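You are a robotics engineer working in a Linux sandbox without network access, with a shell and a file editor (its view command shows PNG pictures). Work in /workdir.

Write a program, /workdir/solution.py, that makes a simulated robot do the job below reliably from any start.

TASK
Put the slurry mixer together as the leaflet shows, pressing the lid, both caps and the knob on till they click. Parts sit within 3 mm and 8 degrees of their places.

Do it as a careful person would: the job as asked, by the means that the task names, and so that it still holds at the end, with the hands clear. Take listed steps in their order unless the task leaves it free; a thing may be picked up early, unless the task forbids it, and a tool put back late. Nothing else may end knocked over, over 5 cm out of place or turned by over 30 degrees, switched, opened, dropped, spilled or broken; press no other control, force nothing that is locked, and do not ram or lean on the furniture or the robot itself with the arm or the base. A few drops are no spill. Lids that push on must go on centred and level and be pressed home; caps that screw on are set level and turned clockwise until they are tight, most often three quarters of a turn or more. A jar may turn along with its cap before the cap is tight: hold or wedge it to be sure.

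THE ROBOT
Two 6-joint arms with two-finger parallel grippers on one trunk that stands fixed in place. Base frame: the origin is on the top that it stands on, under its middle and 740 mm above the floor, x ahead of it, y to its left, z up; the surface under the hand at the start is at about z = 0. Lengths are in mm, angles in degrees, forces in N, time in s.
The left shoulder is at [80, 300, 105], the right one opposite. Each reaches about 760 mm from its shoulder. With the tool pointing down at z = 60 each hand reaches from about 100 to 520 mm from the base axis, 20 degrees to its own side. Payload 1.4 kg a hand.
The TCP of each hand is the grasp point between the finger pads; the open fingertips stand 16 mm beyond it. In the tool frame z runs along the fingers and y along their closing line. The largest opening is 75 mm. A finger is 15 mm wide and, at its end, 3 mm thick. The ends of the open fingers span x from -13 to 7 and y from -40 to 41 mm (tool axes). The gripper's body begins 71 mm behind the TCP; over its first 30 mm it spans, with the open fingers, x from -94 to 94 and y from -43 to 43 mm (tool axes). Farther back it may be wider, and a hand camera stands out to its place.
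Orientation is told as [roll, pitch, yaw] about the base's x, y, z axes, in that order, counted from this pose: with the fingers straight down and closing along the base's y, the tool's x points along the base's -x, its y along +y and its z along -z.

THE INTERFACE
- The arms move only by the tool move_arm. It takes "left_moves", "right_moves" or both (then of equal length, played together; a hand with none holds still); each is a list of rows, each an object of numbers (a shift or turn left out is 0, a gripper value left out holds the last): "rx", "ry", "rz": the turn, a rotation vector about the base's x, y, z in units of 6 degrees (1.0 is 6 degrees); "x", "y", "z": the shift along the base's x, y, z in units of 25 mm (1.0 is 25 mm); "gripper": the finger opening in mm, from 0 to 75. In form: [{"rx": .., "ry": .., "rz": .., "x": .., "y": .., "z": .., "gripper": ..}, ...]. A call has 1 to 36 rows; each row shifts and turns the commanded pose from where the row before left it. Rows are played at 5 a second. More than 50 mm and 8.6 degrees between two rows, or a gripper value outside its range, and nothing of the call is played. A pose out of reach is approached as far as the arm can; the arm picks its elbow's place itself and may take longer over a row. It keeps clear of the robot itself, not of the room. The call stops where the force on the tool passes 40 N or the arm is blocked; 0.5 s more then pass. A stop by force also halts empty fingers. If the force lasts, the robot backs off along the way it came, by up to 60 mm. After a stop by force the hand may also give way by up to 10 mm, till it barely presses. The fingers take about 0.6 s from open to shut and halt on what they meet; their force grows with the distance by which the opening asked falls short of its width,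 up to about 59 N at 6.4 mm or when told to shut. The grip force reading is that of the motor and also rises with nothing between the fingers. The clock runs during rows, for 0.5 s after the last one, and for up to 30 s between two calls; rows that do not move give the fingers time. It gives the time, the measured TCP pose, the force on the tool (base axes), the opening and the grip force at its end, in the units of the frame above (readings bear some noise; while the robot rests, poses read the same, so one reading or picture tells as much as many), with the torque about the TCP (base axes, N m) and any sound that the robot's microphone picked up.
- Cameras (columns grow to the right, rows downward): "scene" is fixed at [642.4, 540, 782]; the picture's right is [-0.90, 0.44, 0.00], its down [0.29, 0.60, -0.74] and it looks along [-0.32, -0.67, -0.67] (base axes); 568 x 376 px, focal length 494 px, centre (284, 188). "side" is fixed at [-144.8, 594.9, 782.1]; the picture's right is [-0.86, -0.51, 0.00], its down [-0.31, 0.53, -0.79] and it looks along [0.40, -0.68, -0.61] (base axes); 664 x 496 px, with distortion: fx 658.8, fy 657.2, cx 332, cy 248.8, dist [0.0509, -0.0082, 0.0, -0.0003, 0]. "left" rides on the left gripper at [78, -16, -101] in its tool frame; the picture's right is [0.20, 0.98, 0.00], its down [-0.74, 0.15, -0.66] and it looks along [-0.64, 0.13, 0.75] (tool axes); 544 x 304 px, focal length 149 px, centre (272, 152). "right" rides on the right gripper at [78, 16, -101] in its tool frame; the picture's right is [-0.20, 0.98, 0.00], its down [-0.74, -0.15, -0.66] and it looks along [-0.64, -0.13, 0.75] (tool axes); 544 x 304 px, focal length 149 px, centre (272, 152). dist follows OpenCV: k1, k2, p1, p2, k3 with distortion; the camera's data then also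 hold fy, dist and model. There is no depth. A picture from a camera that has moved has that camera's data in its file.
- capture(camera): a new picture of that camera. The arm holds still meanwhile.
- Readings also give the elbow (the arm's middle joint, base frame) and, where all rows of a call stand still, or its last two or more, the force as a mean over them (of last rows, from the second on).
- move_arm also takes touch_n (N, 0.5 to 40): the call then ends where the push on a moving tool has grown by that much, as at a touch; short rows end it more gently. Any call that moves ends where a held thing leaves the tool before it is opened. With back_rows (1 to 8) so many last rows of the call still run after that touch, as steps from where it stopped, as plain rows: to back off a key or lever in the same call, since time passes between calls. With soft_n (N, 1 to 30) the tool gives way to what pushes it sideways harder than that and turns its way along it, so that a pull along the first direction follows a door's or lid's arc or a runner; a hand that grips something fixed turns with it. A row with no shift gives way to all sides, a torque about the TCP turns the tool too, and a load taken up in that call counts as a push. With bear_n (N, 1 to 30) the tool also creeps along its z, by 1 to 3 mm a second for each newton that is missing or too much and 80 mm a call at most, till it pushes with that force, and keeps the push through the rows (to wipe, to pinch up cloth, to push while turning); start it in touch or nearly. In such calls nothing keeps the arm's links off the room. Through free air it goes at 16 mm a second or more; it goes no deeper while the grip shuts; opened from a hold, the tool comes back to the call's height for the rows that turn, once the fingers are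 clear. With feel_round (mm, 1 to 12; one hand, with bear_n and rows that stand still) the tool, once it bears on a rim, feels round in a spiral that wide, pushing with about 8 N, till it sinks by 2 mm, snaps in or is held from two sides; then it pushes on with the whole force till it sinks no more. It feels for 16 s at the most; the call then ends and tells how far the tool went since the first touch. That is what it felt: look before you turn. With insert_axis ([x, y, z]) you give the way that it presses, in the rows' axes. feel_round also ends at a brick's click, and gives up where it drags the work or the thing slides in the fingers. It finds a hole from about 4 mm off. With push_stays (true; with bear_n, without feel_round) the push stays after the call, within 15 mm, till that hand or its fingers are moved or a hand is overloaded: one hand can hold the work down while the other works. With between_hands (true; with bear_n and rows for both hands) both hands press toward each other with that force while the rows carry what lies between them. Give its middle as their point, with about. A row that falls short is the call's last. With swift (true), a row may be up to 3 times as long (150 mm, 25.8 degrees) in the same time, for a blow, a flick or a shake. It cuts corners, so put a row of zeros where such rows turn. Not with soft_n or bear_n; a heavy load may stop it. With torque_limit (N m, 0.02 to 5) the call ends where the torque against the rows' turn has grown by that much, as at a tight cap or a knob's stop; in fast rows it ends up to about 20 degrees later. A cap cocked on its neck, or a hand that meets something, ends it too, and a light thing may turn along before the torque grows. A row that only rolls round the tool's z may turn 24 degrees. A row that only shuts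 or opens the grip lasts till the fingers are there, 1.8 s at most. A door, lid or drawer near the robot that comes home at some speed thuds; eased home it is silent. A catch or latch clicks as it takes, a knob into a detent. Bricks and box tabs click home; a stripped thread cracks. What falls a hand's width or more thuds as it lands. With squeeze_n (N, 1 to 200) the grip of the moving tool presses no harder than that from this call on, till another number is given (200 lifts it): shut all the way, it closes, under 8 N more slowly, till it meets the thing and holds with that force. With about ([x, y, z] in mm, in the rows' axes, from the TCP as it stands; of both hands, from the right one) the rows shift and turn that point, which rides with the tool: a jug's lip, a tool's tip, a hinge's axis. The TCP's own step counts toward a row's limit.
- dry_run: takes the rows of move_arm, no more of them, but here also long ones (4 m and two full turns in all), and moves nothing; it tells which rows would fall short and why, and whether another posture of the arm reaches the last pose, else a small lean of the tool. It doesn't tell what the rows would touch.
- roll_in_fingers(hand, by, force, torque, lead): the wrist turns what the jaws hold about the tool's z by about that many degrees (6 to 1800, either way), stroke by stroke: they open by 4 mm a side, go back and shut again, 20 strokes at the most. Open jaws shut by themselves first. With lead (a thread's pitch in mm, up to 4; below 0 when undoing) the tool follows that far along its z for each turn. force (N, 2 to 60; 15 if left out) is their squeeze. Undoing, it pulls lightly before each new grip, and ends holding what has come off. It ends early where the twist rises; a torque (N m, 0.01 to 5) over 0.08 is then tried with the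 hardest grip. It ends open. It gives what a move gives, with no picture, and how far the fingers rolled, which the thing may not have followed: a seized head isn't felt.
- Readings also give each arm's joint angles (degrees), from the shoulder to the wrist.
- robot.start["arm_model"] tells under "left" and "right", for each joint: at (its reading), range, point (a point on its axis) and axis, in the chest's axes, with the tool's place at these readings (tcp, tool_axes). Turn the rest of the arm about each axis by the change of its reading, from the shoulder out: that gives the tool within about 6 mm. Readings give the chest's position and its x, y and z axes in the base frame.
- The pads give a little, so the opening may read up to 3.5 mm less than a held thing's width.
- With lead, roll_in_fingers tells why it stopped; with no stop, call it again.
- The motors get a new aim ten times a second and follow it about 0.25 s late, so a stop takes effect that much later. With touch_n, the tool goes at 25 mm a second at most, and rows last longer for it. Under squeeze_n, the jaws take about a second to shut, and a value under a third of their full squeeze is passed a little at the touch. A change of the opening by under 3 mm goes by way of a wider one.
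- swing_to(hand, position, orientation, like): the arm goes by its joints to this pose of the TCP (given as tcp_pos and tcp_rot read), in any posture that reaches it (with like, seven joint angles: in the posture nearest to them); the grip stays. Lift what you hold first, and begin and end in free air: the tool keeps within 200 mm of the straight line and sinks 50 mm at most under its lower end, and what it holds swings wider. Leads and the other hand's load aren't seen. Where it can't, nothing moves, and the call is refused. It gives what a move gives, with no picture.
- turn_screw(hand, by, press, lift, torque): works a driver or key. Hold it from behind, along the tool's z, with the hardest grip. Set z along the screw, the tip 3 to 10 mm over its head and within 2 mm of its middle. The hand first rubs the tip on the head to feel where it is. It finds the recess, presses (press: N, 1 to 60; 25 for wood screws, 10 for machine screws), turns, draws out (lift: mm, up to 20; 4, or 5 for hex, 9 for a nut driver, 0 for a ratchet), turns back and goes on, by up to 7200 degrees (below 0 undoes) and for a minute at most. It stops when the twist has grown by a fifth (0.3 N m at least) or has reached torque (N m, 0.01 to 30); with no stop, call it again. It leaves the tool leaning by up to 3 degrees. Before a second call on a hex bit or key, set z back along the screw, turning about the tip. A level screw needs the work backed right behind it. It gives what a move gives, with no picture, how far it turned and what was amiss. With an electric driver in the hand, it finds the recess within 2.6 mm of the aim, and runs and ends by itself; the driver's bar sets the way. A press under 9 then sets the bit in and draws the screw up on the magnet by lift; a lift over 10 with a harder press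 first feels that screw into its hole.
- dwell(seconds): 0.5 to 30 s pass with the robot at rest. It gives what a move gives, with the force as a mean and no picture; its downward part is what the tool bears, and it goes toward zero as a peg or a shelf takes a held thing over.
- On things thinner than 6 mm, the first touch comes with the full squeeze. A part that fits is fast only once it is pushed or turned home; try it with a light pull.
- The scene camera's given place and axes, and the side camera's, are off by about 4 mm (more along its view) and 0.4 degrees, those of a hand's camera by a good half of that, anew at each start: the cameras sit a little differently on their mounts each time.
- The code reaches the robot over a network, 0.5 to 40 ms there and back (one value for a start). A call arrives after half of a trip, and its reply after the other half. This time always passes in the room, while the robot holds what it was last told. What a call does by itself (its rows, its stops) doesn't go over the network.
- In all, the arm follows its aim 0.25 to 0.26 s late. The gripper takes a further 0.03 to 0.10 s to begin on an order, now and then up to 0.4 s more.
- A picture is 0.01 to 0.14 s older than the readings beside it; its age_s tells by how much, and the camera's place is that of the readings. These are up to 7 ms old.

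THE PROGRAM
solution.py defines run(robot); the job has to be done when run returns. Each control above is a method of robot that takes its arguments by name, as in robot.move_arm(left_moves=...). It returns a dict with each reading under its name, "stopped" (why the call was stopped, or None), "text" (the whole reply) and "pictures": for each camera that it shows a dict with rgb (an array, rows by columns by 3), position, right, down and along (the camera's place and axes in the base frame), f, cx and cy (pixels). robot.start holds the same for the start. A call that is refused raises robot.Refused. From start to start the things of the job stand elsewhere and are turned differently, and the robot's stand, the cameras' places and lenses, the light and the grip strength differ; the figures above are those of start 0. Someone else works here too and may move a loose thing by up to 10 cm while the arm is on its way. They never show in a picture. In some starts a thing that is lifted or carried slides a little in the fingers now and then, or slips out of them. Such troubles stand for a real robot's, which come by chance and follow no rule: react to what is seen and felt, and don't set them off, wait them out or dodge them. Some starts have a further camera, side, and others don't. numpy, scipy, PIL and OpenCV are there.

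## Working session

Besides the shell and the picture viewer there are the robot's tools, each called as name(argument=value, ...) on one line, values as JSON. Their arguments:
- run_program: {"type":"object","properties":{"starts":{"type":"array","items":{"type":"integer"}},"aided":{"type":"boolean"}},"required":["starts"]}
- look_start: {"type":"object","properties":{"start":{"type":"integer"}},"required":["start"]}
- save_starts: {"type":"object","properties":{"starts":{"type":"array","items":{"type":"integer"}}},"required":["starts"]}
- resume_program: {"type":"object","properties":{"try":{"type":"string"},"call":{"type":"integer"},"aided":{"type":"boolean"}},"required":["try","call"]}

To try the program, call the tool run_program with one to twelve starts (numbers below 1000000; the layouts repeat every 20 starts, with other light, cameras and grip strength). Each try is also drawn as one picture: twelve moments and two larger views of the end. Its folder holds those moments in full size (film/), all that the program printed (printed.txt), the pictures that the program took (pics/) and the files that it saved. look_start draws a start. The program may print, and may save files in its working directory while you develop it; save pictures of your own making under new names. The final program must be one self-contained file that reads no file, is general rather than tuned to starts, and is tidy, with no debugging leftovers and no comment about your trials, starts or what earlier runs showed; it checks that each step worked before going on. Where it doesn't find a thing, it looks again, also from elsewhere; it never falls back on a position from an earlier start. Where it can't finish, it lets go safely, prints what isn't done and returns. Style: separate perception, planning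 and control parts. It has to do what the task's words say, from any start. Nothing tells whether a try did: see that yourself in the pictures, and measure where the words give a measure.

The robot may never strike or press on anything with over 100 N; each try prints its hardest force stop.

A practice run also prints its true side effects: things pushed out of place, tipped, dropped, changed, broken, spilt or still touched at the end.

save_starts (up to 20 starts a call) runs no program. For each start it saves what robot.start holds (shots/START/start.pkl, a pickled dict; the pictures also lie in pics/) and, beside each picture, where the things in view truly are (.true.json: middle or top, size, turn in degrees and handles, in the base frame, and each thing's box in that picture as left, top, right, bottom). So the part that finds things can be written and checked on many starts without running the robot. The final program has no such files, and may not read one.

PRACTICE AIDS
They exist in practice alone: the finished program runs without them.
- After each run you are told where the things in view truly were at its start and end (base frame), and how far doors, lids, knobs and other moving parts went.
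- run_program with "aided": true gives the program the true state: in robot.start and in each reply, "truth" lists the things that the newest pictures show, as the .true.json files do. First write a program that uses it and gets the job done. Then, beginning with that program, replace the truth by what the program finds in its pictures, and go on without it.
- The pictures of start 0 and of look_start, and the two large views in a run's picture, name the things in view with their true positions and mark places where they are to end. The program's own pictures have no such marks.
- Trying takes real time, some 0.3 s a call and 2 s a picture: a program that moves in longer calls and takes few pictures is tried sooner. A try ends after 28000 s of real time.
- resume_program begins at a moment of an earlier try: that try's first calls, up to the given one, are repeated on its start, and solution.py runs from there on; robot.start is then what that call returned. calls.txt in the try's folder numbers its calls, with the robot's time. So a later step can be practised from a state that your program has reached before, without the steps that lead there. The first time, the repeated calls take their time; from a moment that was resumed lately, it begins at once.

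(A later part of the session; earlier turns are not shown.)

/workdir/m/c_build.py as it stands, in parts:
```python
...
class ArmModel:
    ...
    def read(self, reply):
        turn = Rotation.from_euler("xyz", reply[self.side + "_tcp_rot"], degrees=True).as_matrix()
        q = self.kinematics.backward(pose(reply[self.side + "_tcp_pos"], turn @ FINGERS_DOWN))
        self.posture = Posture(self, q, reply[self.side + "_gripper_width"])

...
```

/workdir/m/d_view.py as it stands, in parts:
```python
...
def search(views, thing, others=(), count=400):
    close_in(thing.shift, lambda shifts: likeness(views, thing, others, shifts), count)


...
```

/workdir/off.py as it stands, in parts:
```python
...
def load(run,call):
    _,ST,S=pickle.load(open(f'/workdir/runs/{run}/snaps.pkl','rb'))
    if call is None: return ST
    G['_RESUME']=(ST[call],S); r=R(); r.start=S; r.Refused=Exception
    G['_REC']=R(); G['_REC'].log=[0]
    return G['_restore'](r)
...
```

```bash
cd /workdir && cat m/z_dev.py sn.py off.py; cat m/d_view.py
```

```text
import pickle as _pickle, time as _time, re as _re, os as _os
np.set_printoptions(precision=2, suppress=True, linewidth=200)
class Recorder:
    def __init__(s, robot):
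        s._r = robot; s.start = robot.start; s.Refused = robot.Refused; s.log = [('start', {}, robot.start)]
    def __getattr__(s, name):
        def call(**kw):
            try: o = getattr(s._r, name)(**kw)
            except s.Refused as e:
                s.log.append((name, kw, {'refused': str(e)})); _note('REFUSED', str(e)); raise
            s.log.append((name, kw, o))
            if name not in ('capture', 'dry_run'):
                extra = [l for l in o['text'].split('\n') if not _re.match(r'(left|right)_|chest|time|(left|right) joints', l)]
                if extra: _note('TEXT', *extra)
            return o
        return call
_NOTES = []
def _note(*a):
    _NOTES.append('%d %s' % (len(_REC.log) - 1, ' '.join('%.2f' % x if isinstance(x, float) else str(x) for x in a)))
def _truth(name):
    for _, _, o in _REC.log[::-1][:1]:
        return [(t['centre'], t['yaw'], t['tilt'], t['foot_top_z']) for t in o.get('truth', []) if t['name'].endswith(name)]
def _yaws(scene):
    j = yaw_of(scene.the(JUG).frame())
    bs = sorted([t for t in scene.things if t.kind is BEATER], key=lambda t: t.position[2])
    est = [float(wrap(yaw_of(t.frame()) - j, 90)) for t in [scene.the(CRANK), scene.the(SHAFT)] + bs]
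    T = {}
    for _, _, o in _REC.log[-2:]:
        for t in o.get('truth', []): T[t['name'] + (str(1 + (t['centre'][2] > 65)) if t['name'] == 'wire beater' else '')] = t['yaw']
    tr = [wrap(T[k] - T['mixer jug'], 90) if k in T and 'mixer jug' in T else 99 for k in ('mixer crank', 'square shaft', 'wire beater1', 'wire beater2', 'beater spacer', 'shaft bush')]
    return 'est c%.1f s%.0f b%.0f %.0f' % tuple(est) + ' | true c%.0f s%.0f b%.0f %.0f sp%.0f bu%.0f' % tuple(tr)
_SNAPS = []
def _snap(views, things):
    n = len(_REC.log) - 1
    held = [t for t in things if isinstance(t.parent, ArmModel)] or things[-1:]
    c = apply(held[0].frame(), (0, 0, -18 * (held[0].kind is SHAFT and isinstance(held[0].parent, ArmModel))))
    for k, v in enumerate(views):
        _SNAPS.append((n - len(views) + 1 + k, v.project(c), [v.project(apply(t.frame(), v.outline(t, things)[0])) for t in things]))
_KINDS = {k.name: k for k in (JUG, STAND, SHAFT, BEATER, SPACER, LID, SPOUT_CAP, BUSH, CRANK, SHAFT_CAP, KNOB)}
_STATES = {}
def _state(job):
    s = job.scene
    return dict(done=len(job.done), fence=float(s.fence), homes=np.array(s.homes).tolist(), things=[(t.kind.name, t.origin.tolist(), t.shift.sigma.tolist(), t.shift.value.tolist(), -2 if t.parent is s.right else s.things.index(t.parent) if t.parent else -1, t.lie.tolist()) for t in s.things],
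        arms=[([e.value.tolist() for e in a.model.errors], a.aim.tolist(), [a.band.tolist(), a.middle.tolist()], a.model.mount.tolist(), a.model.q.tolist(), a.model.opening) for a in (job.eye, job.hand)])
def _save(job):
    _STATES[len(_REC.log) - 1] = _state(job); _note('SAVE', len(job.done), 'cpu %.0f' % _time.process_time())
_RESUME = None
def _restore(robot):
    if _RESUME is None: return None
    st, start = _RESUME
    robot.start = start
    job = Job(robot); s = job.scene
    job.done = STEPS[:st['done']]; s.fence = st['fence']; s.homes = list(np.array(st['homes']))
    s.things = [Thing(_KINDS[t[0]]) for t in st['things']]
    for t, (_, o, sg, v, p, lie) in zip(s.things, st['things']):
        t.put(np.array(o), sg, s.right if p == -2 else None if p < 0 else s.things[p], np.array(lie)); t.shift.value = np.array(v)
    for a, (er, c, b, m, q, op) in zip((job.eye, job.hand), st['arms']):
        for e, v in zip(a.model.errors, er): e.value = np.array(v)
        a.aim, (a.band, a.middle), a.model.mount = np.array(c), np.array(b), np.array(m); a.model.posture = Posture(a.model, np.array(q), op)
    return job
_run = run
def run(robot):
    global _REC
    _REC = Recorder(robot)
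    try: _run(_REC)
    except Exception as e:
        import traceback; _note('CRASH', traceback.format_exc()[-900:]); print('CRASH', repr(e))
    finally:
        _note('END cpu %.0f' % _time.process_time())
        _pickle.dump(_REC.log, open('log.pkl', 'wb')); open('notes.txt', 'w').write('\n'.join(_NOTES) + '\n')
        _pickle.dump((_SNAPS, _STATES, _REC.start), open('snaps.pkl', 'wb'))
# sn.py run from to [radius scale cols]
from mont import *
import pickle
run=sys.argv[1];L=pickle.load(open(run+'/log.pkl','rb'));SN=pickle.load(open(run+'/snaps.pkl','rb'))[0]
sel=eval(sys.argv[2]);r,s,cols=(list(map(int,sys.argv[3:]))+[50,4,4][len(sys.argv)-3:])[:3]
ims=[];lab=[]
for n,c,P in SN:
    if not (sel[0]<=n<=sel[1] if isinstance(sel,tuple) else n in sel): continue
    p=list(L[n][2]['pictures'].values())[0]['rgb']
    im=cv2.resize((255*(np.asarray(p)[...,::-1]/255)**.8).astype('u1'),None,fx=s,fy=s,interpolation=cv2.INTER_CUBIC)
    for k,U in enumerate(P):
        for u in U: cv2.circle(im,tuple(((u+.5)*s-.5).round().astype(int).tolist()),1 if s>2 else 0,[(0,0,255),(0,255,0),(255,0,255),(0,255,255)][k%4],-1)
    if r:
        u=np.clip(c,r,np.array([544,304])-r);x,y=((u-r)*s).astype(int);im=im[y:y+2*r*s,x:x+2*r*s]
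    ims.append(im);lab.append(n)
mont(ims,'v/a.png',cols,1,lab)
import pickle,glob,numpy as np,sys
G={}
exec(''.join(open(f).read() for f in sorted(glob.glob('/workdir/m/[a-z]_*.py'))),G)
class R: pass
def load(run,call):
    _,ST,S=pickle.load(open(f'/workdir/runs/{run}/snaps.pkl','rb'))
    if call is None: return ST
    G['_RESUME']=(ST[call],S); r=R(); r.start=S; r.Refused=Exception
    G['_REC']=R(); G['_REC'].log=[0]
    return G['_restore'](r)
globals().update({k:v for k,v in G.items() if not k.startswith('__')})
# ======================================================================
# Perception: pictures, and fitting shapes to their edges
# ======================================================================

WORK_AREA = np.array([(30.0, -520.0), (570.0, 230.0)])      # corners of the table part that is searched


class Thing:
    """A part and its pose: origin, then a small unknown shift, then the way it lies there."""

    def __init__(self, kind):
        self.kind, self.shape = kind, kind.shape
        self.fallen = False     # whether it may have tumbled and has not been seen upright since
        self.put(np.eye(4), np.zeros(6))

    def put(self, origin, sigma, parent=None, lie=np.eye(4)):
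        turn_shows = bool(self.kind.period) or abs(lie[2, 2]) < 0.99
        self.origin, self.parent, self.lie = origin, parent, lie
        self.shift = Unknown(np.multiply(sigma, [1, 1, 1, 1, 1, turn_shows]))
        return self

    def place(self):
        """What it takes to put the thing back where it now is."""
        return self.origin @ twist(self.shift.value), self.shift.sigma, self.parent, self.lie

    def loosen(self, sigma=None):
        """Take the present estimate as the expected pose, from which it may have moved by sigma."""
        sigma = self.shift.sigma if sigma is None else sigma
        return self.put(self.origin @ twist(self.shift.value), sigma, self.parent, self.lie)

    def local(self, shift=None):
        return self.origin @ twist(self.shift.value if shift is None else shift) @ self.lie

    def frame(self, shift=None):
        return self.parent.frame() @ self.local(shift) if self.parent else self.local(shift)

    def unknowns(self):
        return [self.shift] + (self.parent.unknowns() if self.parent else [])

    def rests_on(self, other):
        return other.shift in self.unknowns()

    def extent(self):
        return apply(self.frame(), self.shape.samples[:, :3])

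    @property
    def position(self):
        return self.frame()[:3, 3]


def on_table(shift, turn):
    return [shift, shift, 0, 0, 0, turn]


def sample(image, uv):
    """Bilinear samples of an image at an array of pixel places; zero outside it."""
    if not uv.size:
        return np.zeros(uv.shape[:-1] + image.shape[2:], np.float32)
    flat = np.ascontiguousarray(uv, np.float32).reshape(-1, uv.shape[-2], 2)
    return cv2.remap(image, flat, None, cv2.INTER_LINEAR).reshape(uv.shape[:-1] + image.shape[2:])


def slopes(rgb):
    smooth = cv2.GaussianBlur(rgb, (0, 0), 0.5)
    return cv2.Scharr(smooth, cv2.CV_32F, 1, 0) / 32, cv2.Scharr(smooth, cv2.CV_32F, 0, 1) / 32


def grain_of(slope_x, slope_y, faint):
    """Edge directions as double-angle vectors: of length one on clear edges, zero on plain ground."""
    mean = np.full((1, 3), 1 / 3)
    xx, yy, xy = (cv2.transform(p, mean) for p in (slope_x ** 2, slope_y ** 2, slope_x * slope_y))
    return np.dstack([xx - yy, 2 * xy]) / (xx + yy + faint ** 2)[..., None]


def doubled(normals):
    x, y = normals[..., 0], normals[..., 1]
    return np.stack([x * x - y * y, 2 * x * y], -1)


class View:
    """One picture of a hand's camera."""

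    def __init__(self, arm, picture, other_arm):
        self.arm, self.posture = arm, arm.posture
        self.hands = [(hand_shape(a.opening), a.posture) for a in (arm, other_arm)]
        self.rgb = np.asarray(picture["rgb"]).astype(np.float32)
        self.size = np.array(self.rgb.shape[1::-1])
        self.focal = picture["f"]
        self.centre = np.array([picture["cx"], picture["cy"]]) - 0.5
        self.slope_x, self.slope_y = slopes(self.rgb)
        self.grain = grain_of(self.slope_x, self.slope_y, 5.0)
        self.open = self._beside_hand()
        self.hsv = cv2.cvtColor(self.rgb / self._table_colour(), cv2.COLOR_RGB2HSV)

    def _beside_hand(self):
        mask = np.ones(self.rgb.shape[:2], np.float32)
        for *_, corners in self.hands[0][0].solids:
            uv = self.project(apply(self.posture.frame(), corners)).clip(-9999, 9999)
            cv2.fillConvexPoly(mask, cv2.convexHull(uv.astype(np.int32)), 0.0)
        return cv2.erode(mask, np.ones((7, 7)), borderValue=0)

    def _table_colour(self):
        spots = np.stack(np.meshgrid(*np.linspace(*WORK_AREA, 60)[8:-8].T, 0), -1).reshape(-1, 3)
        uv = self.project(spots)
        colours = sample(self.rgb, uv[sample(self.open, uv) > 0.99])
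        if len(colours) < 50:
            colours = self.rgb[self.open > 0][::50]
        greyest = np.argsort(np.ptp(colours, axis=1) / (colours.max(1) + 1))[:len(colours) * 3 // 4]
        return np.median(colours[greyest], 0).clip(1)

    def frame(self):
        return self.posture.frame() @ self.arm.mount @ twist(self.arm.mount_error.value)

    def unknowns(self):
        return self.posture.unknowns()

    def pixels(self, points):
        """Pixel places of points that are given in the camera's frame."""
        return points[..., :2] / np.maximum(points[..., 2:], 0.01) * self.focal + self.centre

    def project(self, points):
        return self.pixels(apply(inverse(self.frame()), points))

    def on_level(self, uv, z):
        """Where the rays of pixels meet a level plane, and how far off that is along the view."""
        camera = self.frame()
        rays = np.c_[(uv - self.centre) / self.focal, np.ones(len(uv))] @ camera[:3, :3].T
        depth = (z - camera[2, 3]) / np.minimum(rays[:, 2], -1e-6)
        return camera[:3, 3] + rays * depth[:, None], depth

    def painted(self, paint):
        low, high = zip(*paint)
        return cv2.inRange(self.hsv, np.array(low, float), np.array(high, float)).astype(np.float32) / 255

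    def shows(self, points, things=()):
        """Which points are in the picture and not behind a hand or one of these things."""
        camera = self.frame()
        uv = self.pixels(apply(inverse(camera), points))
        shown = np.all((uv > 3) & (uv < self.size - 4), -1)
        for shape, link, margin in [(t.shape, t, -0.35) for t in things] + [(*h, 1.0) for h in self.hands]:
            if shown.any():
                into = inverse(link.frame())
                shown[shown] = ~shape.hides(apply(into, points[shown]), apply(into, camera[:3, 3]), margin)
        return shown

    def outline(self, thing, others=()):
        """A thing's visible edge points, in its own frame, and their normals in the picture."""
        frame = thing.frame()
        seen = inverse(self.frame()) @ frame
        eye = inverse(seen)[:3, 3]
        points, along, keep = thing.shape.edges_from(eye)
        keep &= abs(np.sum(along * unit(points - eye), 1)) < 0.99
        near = [t for t in others if t is not thing and norm((t.position - frame[:3, 3])[:2]) < 130]
        keep[keep] = self.shows(apply(frame, points[keep]), [thing] + near)
        points, along = points[keep], along[keep]
        step = self.pixels(apply(seen, points + 0.1 * along)) - self.pixels(apply(seen, points))
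        return points, unit(step[:, ::-1] * [1, -1])

    def nearest_edges(self, uv, normals, reach):
        """For each point, the likeliest edge along its normal, and how clear that edge is."""
        steps = np.arange(-reach - 0.5, reach + 0.51, 0.5)
        across = normals[:, None]
        at = uv[:, None] + steps[:, None] * across
        slope = sample(self.slope_x, at) * across[..., :1] + sample(self.slope_y, at) * across[..., 1:]
        profile = cv2.GaussianBlur(np.sqrt(np.mean(slope ** 2, -1)), (3, 1), 0.8)
        before, middle, after = profile[:, :-2], profile[:, 1:-1], profile[:, 2:]
        peaks = (middle > before) & (middle >= after)
        merit = peaks * np.sqrt(middle) * np.exp(-0.5 * (steps[1:-1] / (0.7 * reach)) ** 2)
        best = (np.arange(len(uv)), merit.argmax(1))
        bend = np.minimum(before[best] + after[best] - 2 * middle[best], -1e-6)
        offset = steps[1:-1][best[1]] + 0.25 * np.clip((before[best] - after[best]) / bend, -1, 1)
        strength = middle[best] * peaks[best]
        return uv + offset[:, None] * normals, strength ** 2 / (strength ** 2 + 5.0 ** 2)

    def detail(self, points):
        """Pixels per millimetre at these points."""
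        return self.focal / apply(inverse(self.frame()), points)[..., 2].clip(100)


# Points of a thing, and the pixels at which they were seen. Only the distance along the normal counts.
Sighting = namedtuple("Sighting", "view thing points pixels normals weights")


def sensitivity(link, free):
    """How a thing or a camera moves (shift and turn about the base's origin) per sigma of each unknown."""
    back, own, columns = inverse(link.frame()), link.unknowns(), []
    for unknown in free:
        for k, sigma in enumerate(unknown.sigma):
            moved = np.eye(4)
            if unknown in own:
                unknown.value[k] += 1e-3 * sigma
                moved = link.frame() @ back
                unknown.value[k] -= 1e-3 * sigma
            columns.append([*moved[:3, 3], moved[2, 1], moved[0, 2], moved[1, 0]])
    return np.array(columns).T / 1e-3


def solve(sightings, free, tolerance):
    """Robust least squares: set the free unknowns so that the sightings agree."""
    links = {link for s in sightings for link in (s.view, s.thing)}
    moves = {link: sensitivity(link, free) for link in links}
    for _ in range(4):
        frames = {link: link.frame() for link in links}
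        pull = -np.concatenate([u.value / u.sigma for u in free])
        stiffness = np.eye(len(pull))
        for s in sightings:
            points = apply(frames[s.thing], s.points)
            seen = apply(inverse(frames[s.view]), points)
            miss = np.sum((s.pixels - s.view.pixels(seen)) * s.normals, 1)
            rows = np.c_[s.normals, -np.sum(s.normals * seen[:, :2], 1) / seen[:, 2]]
            rows = rows * s.view.focal / seen[:, 2:] @ frames[s.view][:3, :3].T
            rows = np.c_[rows, np.cross(points, rows)]
            weighted = rows.T * s.weights / (1 + (miss / tolerance) ** 2) ** 2
            relative = moves[s.thing] - moves[s.view]
            stiffness += relative.T @ (weighted @ rows) @ relative
            pull += relative.T @ (weighted @ miss)
        step = np.linalg.solve(stiffness, pull)
        for unknown, part in zip(free, np.split(step, np.cumsum([len(u.sigma) for u in free]))):
            unknown.value += part * unknown.sigma


def adjust(views, things, free, others=(), reaches=(2.5, 2.0, 1.5)):
    """Draw the outlines of things onto the edges in the pictures."""
    for reach in reaches:
        sightings = []
        for view, thing in itertools.product(views, things):
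            points, normals = view.outline(thing, {*things, *others})
            if len(points) >= 5:
                placed = apply(thing.frame(), points)
                pixels, clear = view.nearest_edges(view.project(placed), normals, reach)
                weights = 4 * clear * view.detail(placed).clip(max=1) ** 2
                sightings.append(Sighting(view, thing, points, pixels, normals, weights))
        solve(sightings, free, reach / 2.5)


def edge_match(views, thing, outlines, shifts):
    """How well a thing's outlines lie on edges, for a stack of shifts: from 0 (chance) to 1."""
    frames, total, count = thing.frame(shifts), 0.0, 3.0
    for view, (points, normals) in zip(views, outlines):
        if len(points):
            weights = view.detail(apply(frames[0], points)) ** 2
            grain = sample(view.grain, view.pixels(apply(inverse(view.frame()) @ frames, points)))
            total = total + grain.reshape(len(frames), -1) @ (doubled(normals) * weights[:, None]).ravel()
            count += weights.sum()
    return np.zeros(len(frames)) + total / count


def paint_match(views, thing, shifts, others=()):
    """The share of a thing's core that shows its paint, for a stack of shifts."""
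    cores, total, count = apply(thing.frame(shifts), thing.kind.core), 0.03, 0.05
    for view in views:
        weights = view.shows(cores[0], [t for t in others if t is not thing]) * view.detail(cores[0]) ** 2
        if weights.any():
            total = total + sample(view.painted(thing.kind.paint), view.project(cores)) @ weights
            count += weights.sum()
    return np.zeros(len(cores)) + total / count


def presence(views, thing, others):
    """How well a thing's outlines lie on edges where it is now thought to be."""
    return edge_match(views, thing, [view.outline(thing, others) for view in views], thing.shift.value[None])[0]


def likeness(views, thing, others=(), shifts=None):
    """How much the pictures look as if the thing were there."""
    stack = thing.shift.value[None] if shifts is None else shifts
    edges = edge_match(views, thing, [view.outline(thing, others) for view in views], stack)
    scores = edges * (0.25 + 0.75 * np.minimum(paint_match(views, thing, stack, others) / 0.7, 1))
    return scores[0] if shifts is None else scores


def close_in(unknown, rate, count):
    """Try values all over an unknown's range, closing in on that which is rated best."""
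    random = np.random.default_rng(0)
    best = np.array([unknown.value, np.zeros(6)])
    for spread in (1.0, 0.5, 0.25, 0.1):
        tries = best[random.integers(len(best), size=count)]
        tries = np.r_[best, tries + random.normal(size=(count, 6)) * unknown.sigma * spread]
        scores = rate(tries) - 0.004 * np.sum((tries / unknown.sigma) ** 2, 1)
        best = tries[np.argsort(-scores)[:8]]
        unknown.value = best[0].copy()


def search(views, thing, others=(), count=400):
    close_in(thing.shift, lambda shifts: likeness(views, thing, others, shifts), count)


def realign(views, things, unknown, others):
    """Search for the value of an unknown that moves many outlines at once."""
    outlines = [(view, thing, *view.outline(thing, others)) for view in views for thing in things]

    def pixels():
        return np.concatenate([view.project(apply(thing.frame(), points)) for view, thing, points, _ in outlines])

    before, uv, moves = unknown.value, pixels(), []
    for nudge in 0.01 * np.eye(6):
        unknown.value = before + nudge
        moves.append((pixels() - uv) / 0.01)
    weights = np.concatenate([v.detail(apply(t.frame(), points)) ** 2 for v, t, points, _ in outlines])
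    grains = doubled(np.concatenate([normals for *_, normals in outlines])) * weights[:, None] / (weights.sum() + 3)
    seen_in = np.repeat([views.index(view) for view, *_ in outlines], [len(points) for _, _, points, _ in outlines])

    def rate(values):
        at = uv + np.tensordot(values - before, moves, 1)
        return sum(np.tensordot(sample(view.grain, at[:, seen_in == k]), grains[seen_in == k], 2)
                   for k, view in enumerate(views))

    unknown.value = before
    close_in(unknown, rate, 300)


def fit(views, thing, others=(), count=400):
    """Find a thing near where it is expected, and tell how well it then matches."""
    search(views, thing, others, count)
    adjust(views, [thing], [thing.shift], others, (2.0, 1.5))
    return likeness(views, thing, others)
```

```bash
cd /workdir && python3 sn.py runs/037_start203 "[53,56,59,60,62,63,68,69]" 70 3 4 && python3 - <<'EOF'
import pickle
L=pickle.load(open('runs/037_start203/log.pkl','rb'))
for i in range(49,84):
    o=L[i][2]
    t=[t for t in o.get('truth',[]) if t['name']=='square shaft']
    print(i,L[i][0],o.get('right_tcp_pos'),o.get('right_tcp_rot'),o.get('right_gripper_width'),o.get('right_ft_force'),[(x['centre'],x['tilt'],x['yaw'],x['foot_top_z']) for x in t])
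EOF
```

```text
49 capture None None None None [([479.0, -51.0, 81.0], 0, -89.0, [4.0, 157.0])]
50 move_arm [472.6, -48.6, 135.6] [-0.8, -41.5, -6.1] 23.9 [-1.0, -1.4, -1.6] [([479.0, -51.0, 81.0], 0, -89.0, [4.0, 157.0])]
51 move_arm [472.7, -48.8, 135.6] [-0.8, -41.5, -6.1] 7.4 [0.2, -0.7, -0.7] [([479.0, -51.0, 81.0], 0, -98.0, [4.0, 157.0])]
52 move_arm [471.4, -50.7, 181.3] [-1.7, -40.8, -5.5] 7.4 [0.8, -0.4, -0.5] [([477.0, -53.0, 126.0], 1, -98.0, [50.0, 203.0])]
53 capture None None None None [([477.0, -53.0, 126.0], 1, -98.0, [50.0, 203.0])]
54 dry_run None None None None [([477.0, -53.0, 126.0], 1, -98.0, [50.0, 203.0])]
55 move_arm [359.2, -117.6, 283.9] [-1.1, -34.0, 4.3] 7.4 [0.4, 1.9, 2.0] [([356.0, -115.0, 230.0], 7, -87.0, [153.0, 307.0])]
56 capture None None None None [([356.0, -115.0, 230.0], 7, -87.0, [153.0, 307.0])]
57 dry_run None None None None [([356.0, -115.0, 230.0], 7, -87.0, [153.0, 307.0])]
58 move_arm [359.1, -117.7, 284.0] [-1.1, -34.0, 4.3] 7.4 [0.0, 1.5, 0.5] [([356.0, -115.0, 230.0], 7, -87.0, [153.0, 307.0])]
59 capture None None None None [([356.0, -115.0, 230.0], 7, -87.0, [153.0, 307.0])]
60 capture None None None None [([356.0, -115.0, 230.0], 7, -87.0, [153.0, 307.0])]
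61 move_arm [354.0, -116.4, 179.3] [-0.5, -33.9, 6.3] 7.4 [1.1, 1.0, 0.4] [([352.0, -115.0, 125.0], 7, -85.0, [48.0, 203.0])]
62 capture None None None None [([352.0, -115.0, 125.0], 7, -85.0, [48.0, 203.0])]
63 capture None None None None [([352.0, -115.0, 125.0], 7, -85.0, [48.0, 203.0])]
64 move_arm [351.8, -115.7, 175.4] [-0.2, -33.5, 9.1] 7.4 [3.6, 2.9, 2.3] [([349.0, -114.0, 122.0], 8, -82.0, [45.0, 199.0])]
65 move_arm [352.0, -117.1, 175.2] [-0.1, -33.5, 8.9] 7.4 [1.2, -1.0, -0.2] [([349.0, -115.0, 122.0], 8, -82.0, [44.0, 199.0])]
66 move_arm [352.0, -116.7, 176.8] [0.0, -33.9, 9.0] 7.4 [0.4, -0.6, -1.3] [([349.0, -115.0, 123.0], 7, -81.0, [46.0, 201.0])]
67 move_arm [352.5, -116.1, 177.6] [0.2, -34.0, 8.8] 7.4 [0.8, -0.3, -0.6] [([350.0, -114.0, 124.0], 7, -81.0, [47.0, 201.0])]
68 capture None None None None [([350.0, -114.0, 124.0], 7, -81.0, [47.0, 201.0])]
69 capture None None None None [([350.0, -114.0, 124.0], 7, -81.0, [47.0, 201.0])]
70 move_arm [350.5, -117.4, 177.3] [0.6, -32.7, 7.5] 7.4 [-1.0, -0.9, -2.1] [([347.0, -115.0, 124.0], 8, -82.0, [47.0, 201.0])]
71 capture None None None None [([347.0, -115.0, 124.0], 8, -82.0, [47.0, 201.0])]
72 capture None None None None [([347.0, -115.0, 124.0], 8, -82.0, [47.0, 201.0])]
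73 move_arm [348.2, -117.5, 179.3] [0.5, -32.6, 8.9] 7.4 [-1.2, -0.4, -2.7] [([344.0, -115.0, 126.0], 8, -81.0, [49.0, 203.0])]
74 move_arm [349.1, -117.5, 179.4] [0.4, -32.7, 8.9] 7.4 [0.2, 0.8, -1.7] [([345.0, -115.0, 126.0], 8, -81.0, [49.0, 203.0])]
75 capture None None None None [([345.0, -115.0, 126.0], 8, -81.0, [49.0, 203.0])]
76 capture None None None None [([345.0, -115.0, 126.0], 8, -81.0, [49.0, 203.0])]
77 move_arm [345.2, -116.7, 152.7] [0.3, -32.7, 11.1] 7.4 [0.0, 0.2, -1.1] [([342.0, -116.0, 99.0], 8, -79.0, [22.0, 176.0])]
78 capture None None None None [([342.0, -116.0, 99.0], 8, -79.0, [22.0, 176.0])]
79 capture None None None None [([342.0, -116.0, 99.0], 8, -79.0, [22.0, 176.0])]
80 move_arm [345.1, -116.4, 152.9] [0.3, -32.7, 11.2] 19.3 [0.8, 0.4, 0.1] [([372.0, -112.0, 70.0], 35, -169.0, [2.0, 139.0])]
81 move_arm [347.1, -116.2, 194.8] [0.6, -33.3, 11.0] 19.3 [-1.0, 0.0, -1.2] [([372.0, -112.0, 70.0], 35, -169.0, [2.0, 139.0])]
82 capture None None None None [([372.0, -112.0, 70.0], 35, -169.0, [2.0, 139.0])]
83 capture None None None None [([372.0, -112.0, 70.0], 35, -169.0, [2.0, 139.0])]
```

View /workdir/v/a.png

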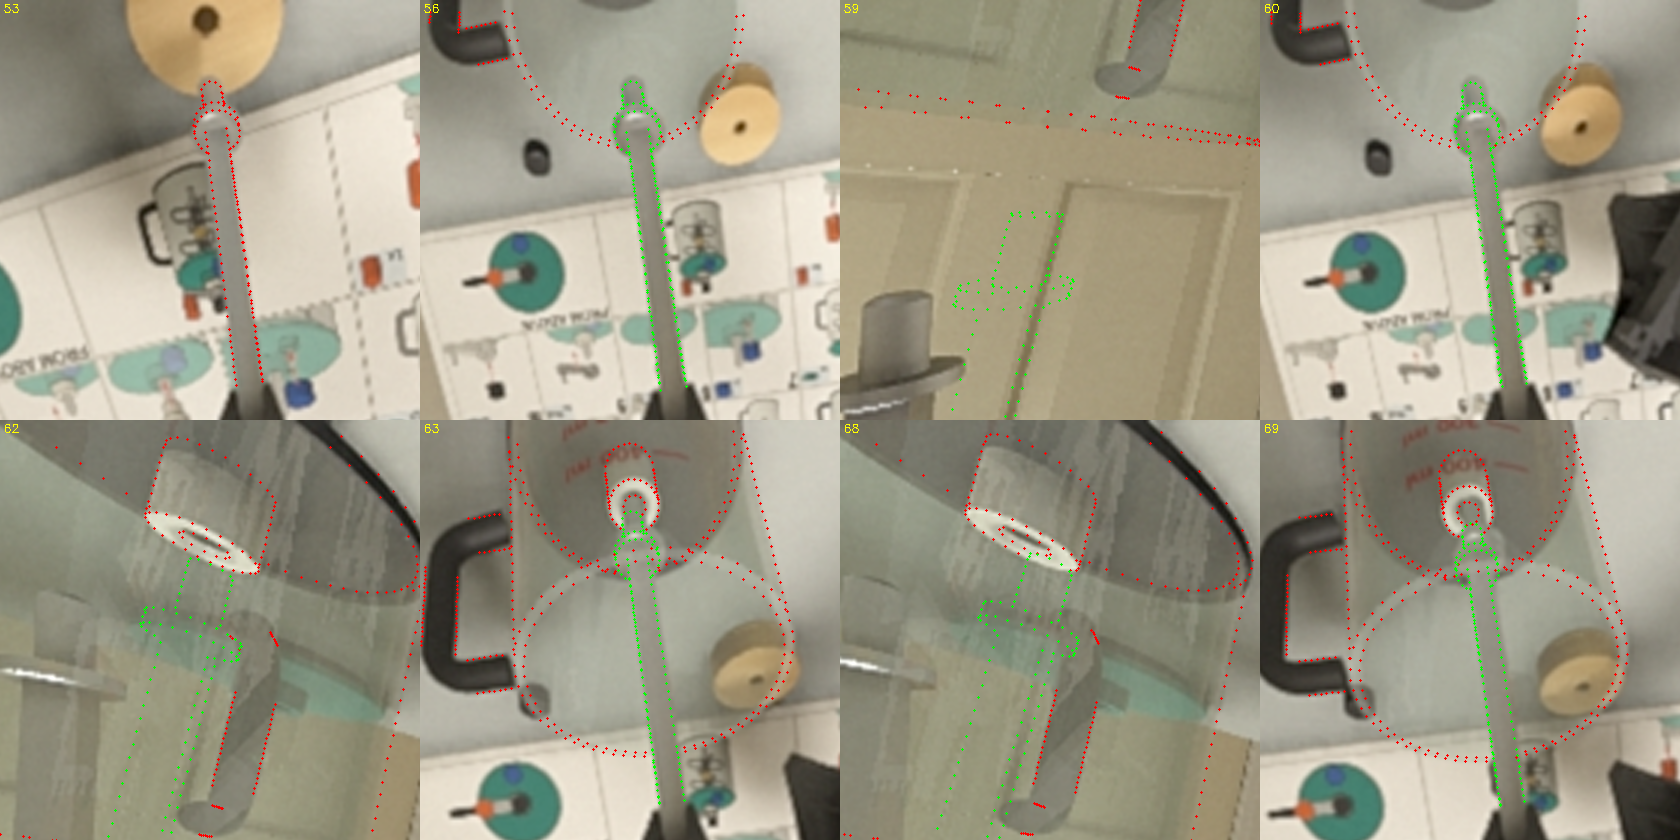

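```bash
cd /workdir && cat > /tmp/st.py <<'EOF'
import glob,re
for f in sorted(glob.glob('runs/0[23]*/notes.txt')):
    if f<'runs/028': continue
    L=open(f).read().split('\n')
    out=[];on=False
    for l in L:
        if 'grasp shaft ' in l and 'cap' not in l: on=True
        if not on: continue
        l=re.sub(r'\s+',' ',l).replace('[ ','[')
        w=l.split(' ')
        if len(w)<2: continue
        if w[1]=='hold': out.append('h%s/%s'%(w[2],w[3]))
        if w[1]=='watch':
            m=re.search(r'shaft (-?[\d.]+)',l)
            if m: out.append(m.group(1)[1:])
        if w[1] in('in','seen'):
            v=re.search(r'\[(.*?)\]',l).group(1).split(); out.append(w[1]+v[2])
            if w[1]=='in': out.append('F'+w[-1][:-1])
        if w[1]=='sits': out.append('S')
        if w[1]=='placed': break
    print(f[5:-10],' '.join(out))
EOF
python3 /tmp/st.py | cut -c1-200
```

```text
029_start1 h0.61/0.64 h0.65/0.66 .66 h0.55/0.55 .56 .41 .42 in-18.07 F2.7 .41 seen-18.31 .54 S
029_start104 h0.66/0.68 h0.70/0.69 .69 h0.65/0.66 .66 h0.44/0.53 .51 .43 .44 in-17.86 F2.6 .49 seen-18.74 .47 S
029_start107 h0.73/0.72 h0.63/0.65 .63 h0.48/0.48 .47 .36 .35 in-17.99 F2.6 .34 seen-17.97 .42 S
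029_start109 h0.54/0.54 h0.65/0.64 .64 h0.53/0.53 .53 .56 .54 in-18.8 F3.7 .57 seen-18.22 .59 S
029_start113 h0.65/0.65 h0.68/0.67 .67 h0.60/0.61 .60 h0.61/0.63 .62 h0.64/0.65 .63 h0.62/0.63 .62 h0.61/0.62 .61 h0.62/0.64 .61 h0.59/0.63 .59 h0.63/0.63 .63 h0.61/0.64 .61 h0.61/0.64 .61 h0.60/0.62 
029_start114 h0.62/0.61 h0.68/0.68 .66 h0.55/0.55 .55 .49 .47 in-17.79 F4.7 .50 seen-18.7 .58 S
030_start104 h0.67/0.65 h0.64/0.66 h0.65/0.66 h0.72/0.73 .73 h0.53/0.55 .55 .44 .44 in-19.38 F-0.2 .49 seen-19.59 .50 S
030_start107 h0.71/0.72 h0.75/0.71 h0.72/0.73 h0.66/0.65 .65 h0.51/0.52 .52 .49 .49 .48 in-18.18 F3.7 .48 seen-19.11 .51 S
030_start111 h0.54/0.53 h0.55/0.56 h0.66/0.65 h0.52/0.55 .55 h0.42/0.51 .50 .33 .35 in-18.19 F4.8 .31 seen-19.43 .37 S
030_start113 h0.61/0.63 h0.52/0.52 h0.53/0.60 h0.62/0.63 h0.56/0.57 .56 h0.52/0.49 .54 .45 .46 in-18.34 F3.0 .52 seen-17.86 .54 S
031_start104 h0.66/0.66 h0.66/0.64 h0.66/0.68 h0.70/0.72 .71 h0.70/0.71 .70 h0.55/0.57 .56 .42 .46 in-17.18 F2.0 .50 seen-18.53 .49 S
031_start107 h0.73/0.74 h0.74/0.67 h0.74/0.71 h0.61/0.62 .60 h0.42/0.46 .45 .34 .34 in-17.56 F4.0 .35 seen-18.4 .40 S
031_start120 h0.63/0.64 h0.63/0.63 h0.65/0.64 h0.64/0.65 .61 h0.61/0.59 .60 .43 .48 .48 .46 in-17.79 F3.4 .50 seen-19.74 .59 S
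031_start122 h0.58/0.59 h0.55/0.58 h0.53/0.55 h0.66/0.67 .66 h0.58/0.58 .58 .48 .48 .49 in-17.96 F3.2 .51 seen-17.63 .60 S
032_start140 h0.56/0.56 h0.61/0.63 .61 h0.59/0.59 .60 .55 .56 in-18.62 F3.2 .48 seen-18.67 .59 S
032_start141 h0.64/0.64 h0.66/0.69 .69 h0.63/0.63 .62 .52 .52 .49 in-17.65 F3.0 .53 seen-18.5 .58 S
032_start142 h0.68/0.69 h0.70/0.71 .69 h0.55/0.53 .55 .34 .37 in-17.34 F2.7 .44 seen-18.49 .50 S
032_start143 h0.50/0.55 h0.55/0.56 .56 h0.47/0.47 .49 .37 .41 .40 in-17.01 F5.7 .37 seen-17.59 .48 S
032_start144 h0.72/0.68 h0.68/0.69 .68 h0.73/0.71 .72 h0.41/0.56 .56 .47 .47 .46 in-18.3 F1.9 .49 seen-19.21 .53 S
032_start145 h0.59/0.63 h0.69/0.70 .70 h0.59/0.59 .59 .48 .50 in-17.12 F4.0 .55 seen-18.64 .59 S
032_start146 h0.59/0.62 h0.76/0.74 .76 h0.47/0.49 .49 .37 .35 .34 .35 in-18.28 F3.8 .43 seen-18.12 .37 S
032_start147 h0.65/0.70 h0.64/0.63 .63 h0.44/0.51 .50 .42 .44 in-18.84 F4.2 .47 seen-18.13 .44 S
032_start148 h0.60/0.65 h0.70/0.70 .74 h0.44/0.48 .44 .37 .39 in-17.45 F2.1 .47 seen-18.41 .55 S
032_start149 h0.56/0.59 h0.70/0.73 .73 h0.71/0.71 .67 h0.51/0.56 .56 .29 .41 .45 in-18.82 F2.4 .52 seen-18.54 .57 S
032_start150 h0.69/0.71 h0.76/0.74 .75 h0.54/0.56 .55 .44 .45 .46 in-18.11 F2.0 .51 seen-18.4 .55 S
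032_start151 h0.60/0.63 h0.68/0.61 .67 h0.61/0.61 .62 .48 .46 in-17.94 F3.2 .51 seen-18.71 .54 S
034_start5215 h0.59/0.62 h0.69/0.66 .65 h0.46/0.46 .46 .49 .55 .52 in-17.94 F2.2 .49 seen-18.81 .56 S
034_start7700 h0.65/0.68 h0.65/0.68 .66 h0.64/0.59 .64 .39 .26 .32 .27 in-17.04 F1.3 .31 seen-14.5 .46 .48 in-17.49 F2.5 .56 seen-18.61 .59 S
034_start7701 h0.63/0.65 h0.72/0.72 .72 h0.56/0.57 .56 .42 .41 .40 in-17.73 F2.6 .44 seen-19.07 .49 S
035_start160 h0.66/0.69 h0.69/0.72 .70 h0.62/0.63 .62 .62 .62 in-18.35 F3.1 .62 seen-18.13 .67 S
035_start161 h0.58/0.61 h0.65/0.68 .66 h0.50/0.50 .49 .33 .34 .39 in-18.85 F2.1 .45 seen-18.19 .44 S
035_start162 h0.55/0.70 h0.71/0.77 .77 h0.78/0.78 .78 h0.41/0.56 .53 .50 .47 .52 in-16.84 F1.8 .59 seen-16.21 .64 S
035_start163 h0.59/0.59 h0.74/0.74 .74 h0.62/0.62 .63 .51 .45 in-18.61 F1.1 .47 seen-19.14 .56 S
035_start164 h0.71/0.71 h0.73/0.69 .74 h0.57/0.57 .54 .43 .46 .46 in-18.19 F1.3 .56 seen-19.17 .51 S
035_start167 h0.73/0.73 h0.63/0.62 .62 h0.46/0.51 .51 .42 .41 .39 in-17.61 F3.8 .44 seen-18.49 .52 S
035_start169 h0.54/0.56 h0.71/0.71 .70 h0.55/0.56 .55 .45 .46 .45 in-18.57 F3.3 .56 seen-18.12 .52 S
035_start174 h0.57/0.56 h0.58/0.58 .56 h0.58/0.58 .58 .45 .42 .45 in-17.91 F4.8 .47 seen-18.75 .50 S
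035_start175 h0.62/0.62 h0.58/0.59 .58 h0.56/0.55 .55 .57 .55 in-17.97 F4.1 .55 seen-18.3 .59 S
035_start178 h0.62/0.63 h0.71/0.72 .71 h0.54/0.54 .59 .36 .39 in-18.26 F1.2 .40 seen-19.04 .48 S
036_start165 h0.70/0.71 h0.73/0.74 .75 h0.53/0.53 .53 .44 .47 in-18.39 F4.5 .51 seen-18.18 .52 S
036_start166 
036_start168 h0.61/0.60 h0.72/0.73 .71 h0.68/0.72 .67 h0.50/0.62 .58 .45 .42 .43 .39 in-14.73 F0.0 .35 seen-16.53 .39 .39 .35 .38 in-16.81 F-0.7 .31 seen-16.5 .38 .43 .38 .38 in-13.52 F-0.5 .36 seen-1
036_start170 h0.72/0.73 h0.70/0.70 .74 h0.51/0.55 .50 .46 .51 in-18.68 F4.3 .57 seen-19.2 .60 S
036_start171 h0.59/0.60 h0.73/0.73 .75 h0.58/0.58 .58 .39 .37 in-18.05 F3.3 .43 seen-18.36 .48 S
036_start172 h0.53/0.54 h0.68/0.67 .68 h0.44/0.45 .45 .35 .37 in-17.12 F3.0 .40 seen-17.4 .39 S
036_start173 h0.61/0.62 h0.69/0.71 .71 h0.73/0.72 .73 h0.69/0.68 .69 h0.49/0.55 .54 .48 .46 .46 .47 in-18.57 F2.6 .48 seen-18.31 .53 S
036_start176 h0.64/0.66 h0.69/0.67 .69 h0.49/0.50 .50 .58 .56 in-17.68 F2.5 .59 seen-18.39 .59 S
036_start177 h0.78/0.78 h0.46/0.47 .46 h0.45/0.44 .45 .40 .44 in-18.43 F2.9 .48 seen-18.59 .52 S
036_start179 
036_start182 h0.68/0.65 h0.70/0.71 .69 h0.44/0.44 .44 .35 .33 .31 in-17.76 F2.4 .40 seen-17.5 .38 S
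036_start187 h0.68/0.68 h0.68/0.68 .67 h0.45/0.45 .45 .40 .39 in-17.85 F3.3 .43 seen-18.28 .45 S
037_start166 h0.55/0.58 h0.70/0.69 .69 h0.53/0.53 .53 .38 .39 in-18.22 F2.4 .46 seen-18.08 .47 S
037_start179 h0.72/0.71 h0.64/0.63 .65 h0.54/0.51 .56 .45 .40 in-16.89 F2.0 .45 seen-18.37 .46 S
037_start182 h0.50/0.68 h0.67/0.70 .71 h0.40/0.44 .43 .39 .29 .29 .31 in-17.39 F1.1 .35 seen-18.49 .36 S
037_start200 h0.65/0.66 h0.72/0.70 .71 h0.63/0.63 .64 .58 .60 in-17.65 F4.7 .57 seen-18.06 .63 S
037_start201 h0.55/0.61 h0.65/0.64 .65 h0.40/0.40 .40 .26 .28 in-17.85 F5.4 .32 seen-18.14 .40 S
037_start203 h0.54/0.60 h0.69/0.66 .69 h0.40/0.45 .44 .26 .23 .23 .27 in-23.58 F-1.1 .23 seen-21.5 .18 S .12 S
037_start204 h0.68/0.68 h0.74/0.74 .74 h0.58/0.58 .61 .50 .42 in-18.5 F2.5 .44 seen-19.82 .53 S
037_start205 h0.66/0.67 h0.68/0.71 .68 h0.59/0.59 .60 .51 .49 in-17.53 F2.9 .52 seen-17.93 .62 S
037_start207 h0.70/0.71 h0.68/0.68 .70 h0.42/0.42 .43 .35 .28 in-17.83 F4.2 .30 seen-18.23 .40 S
037_start208 h0.55/0.55 h0.71/0.67 .71 h0.70/0.70 .70 h0.51/0.60 .61 .32 .37 in-17.83 F2.5 .39 seen-18.67 .52 S
037_start209 h0.54/0.54 h0.70/0.70 .71 h0.50/0.53 .50 .49 .55 .54 .55 in-17.81 F3.2 .60 seen-18.52 .61 S
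037_start210 h0.72/0.75 h0.67/0.69 .68 h0.51/0.50 .51 .40 .39 in-18.44 F2.0 .39 seen-20.88 .49 S
```

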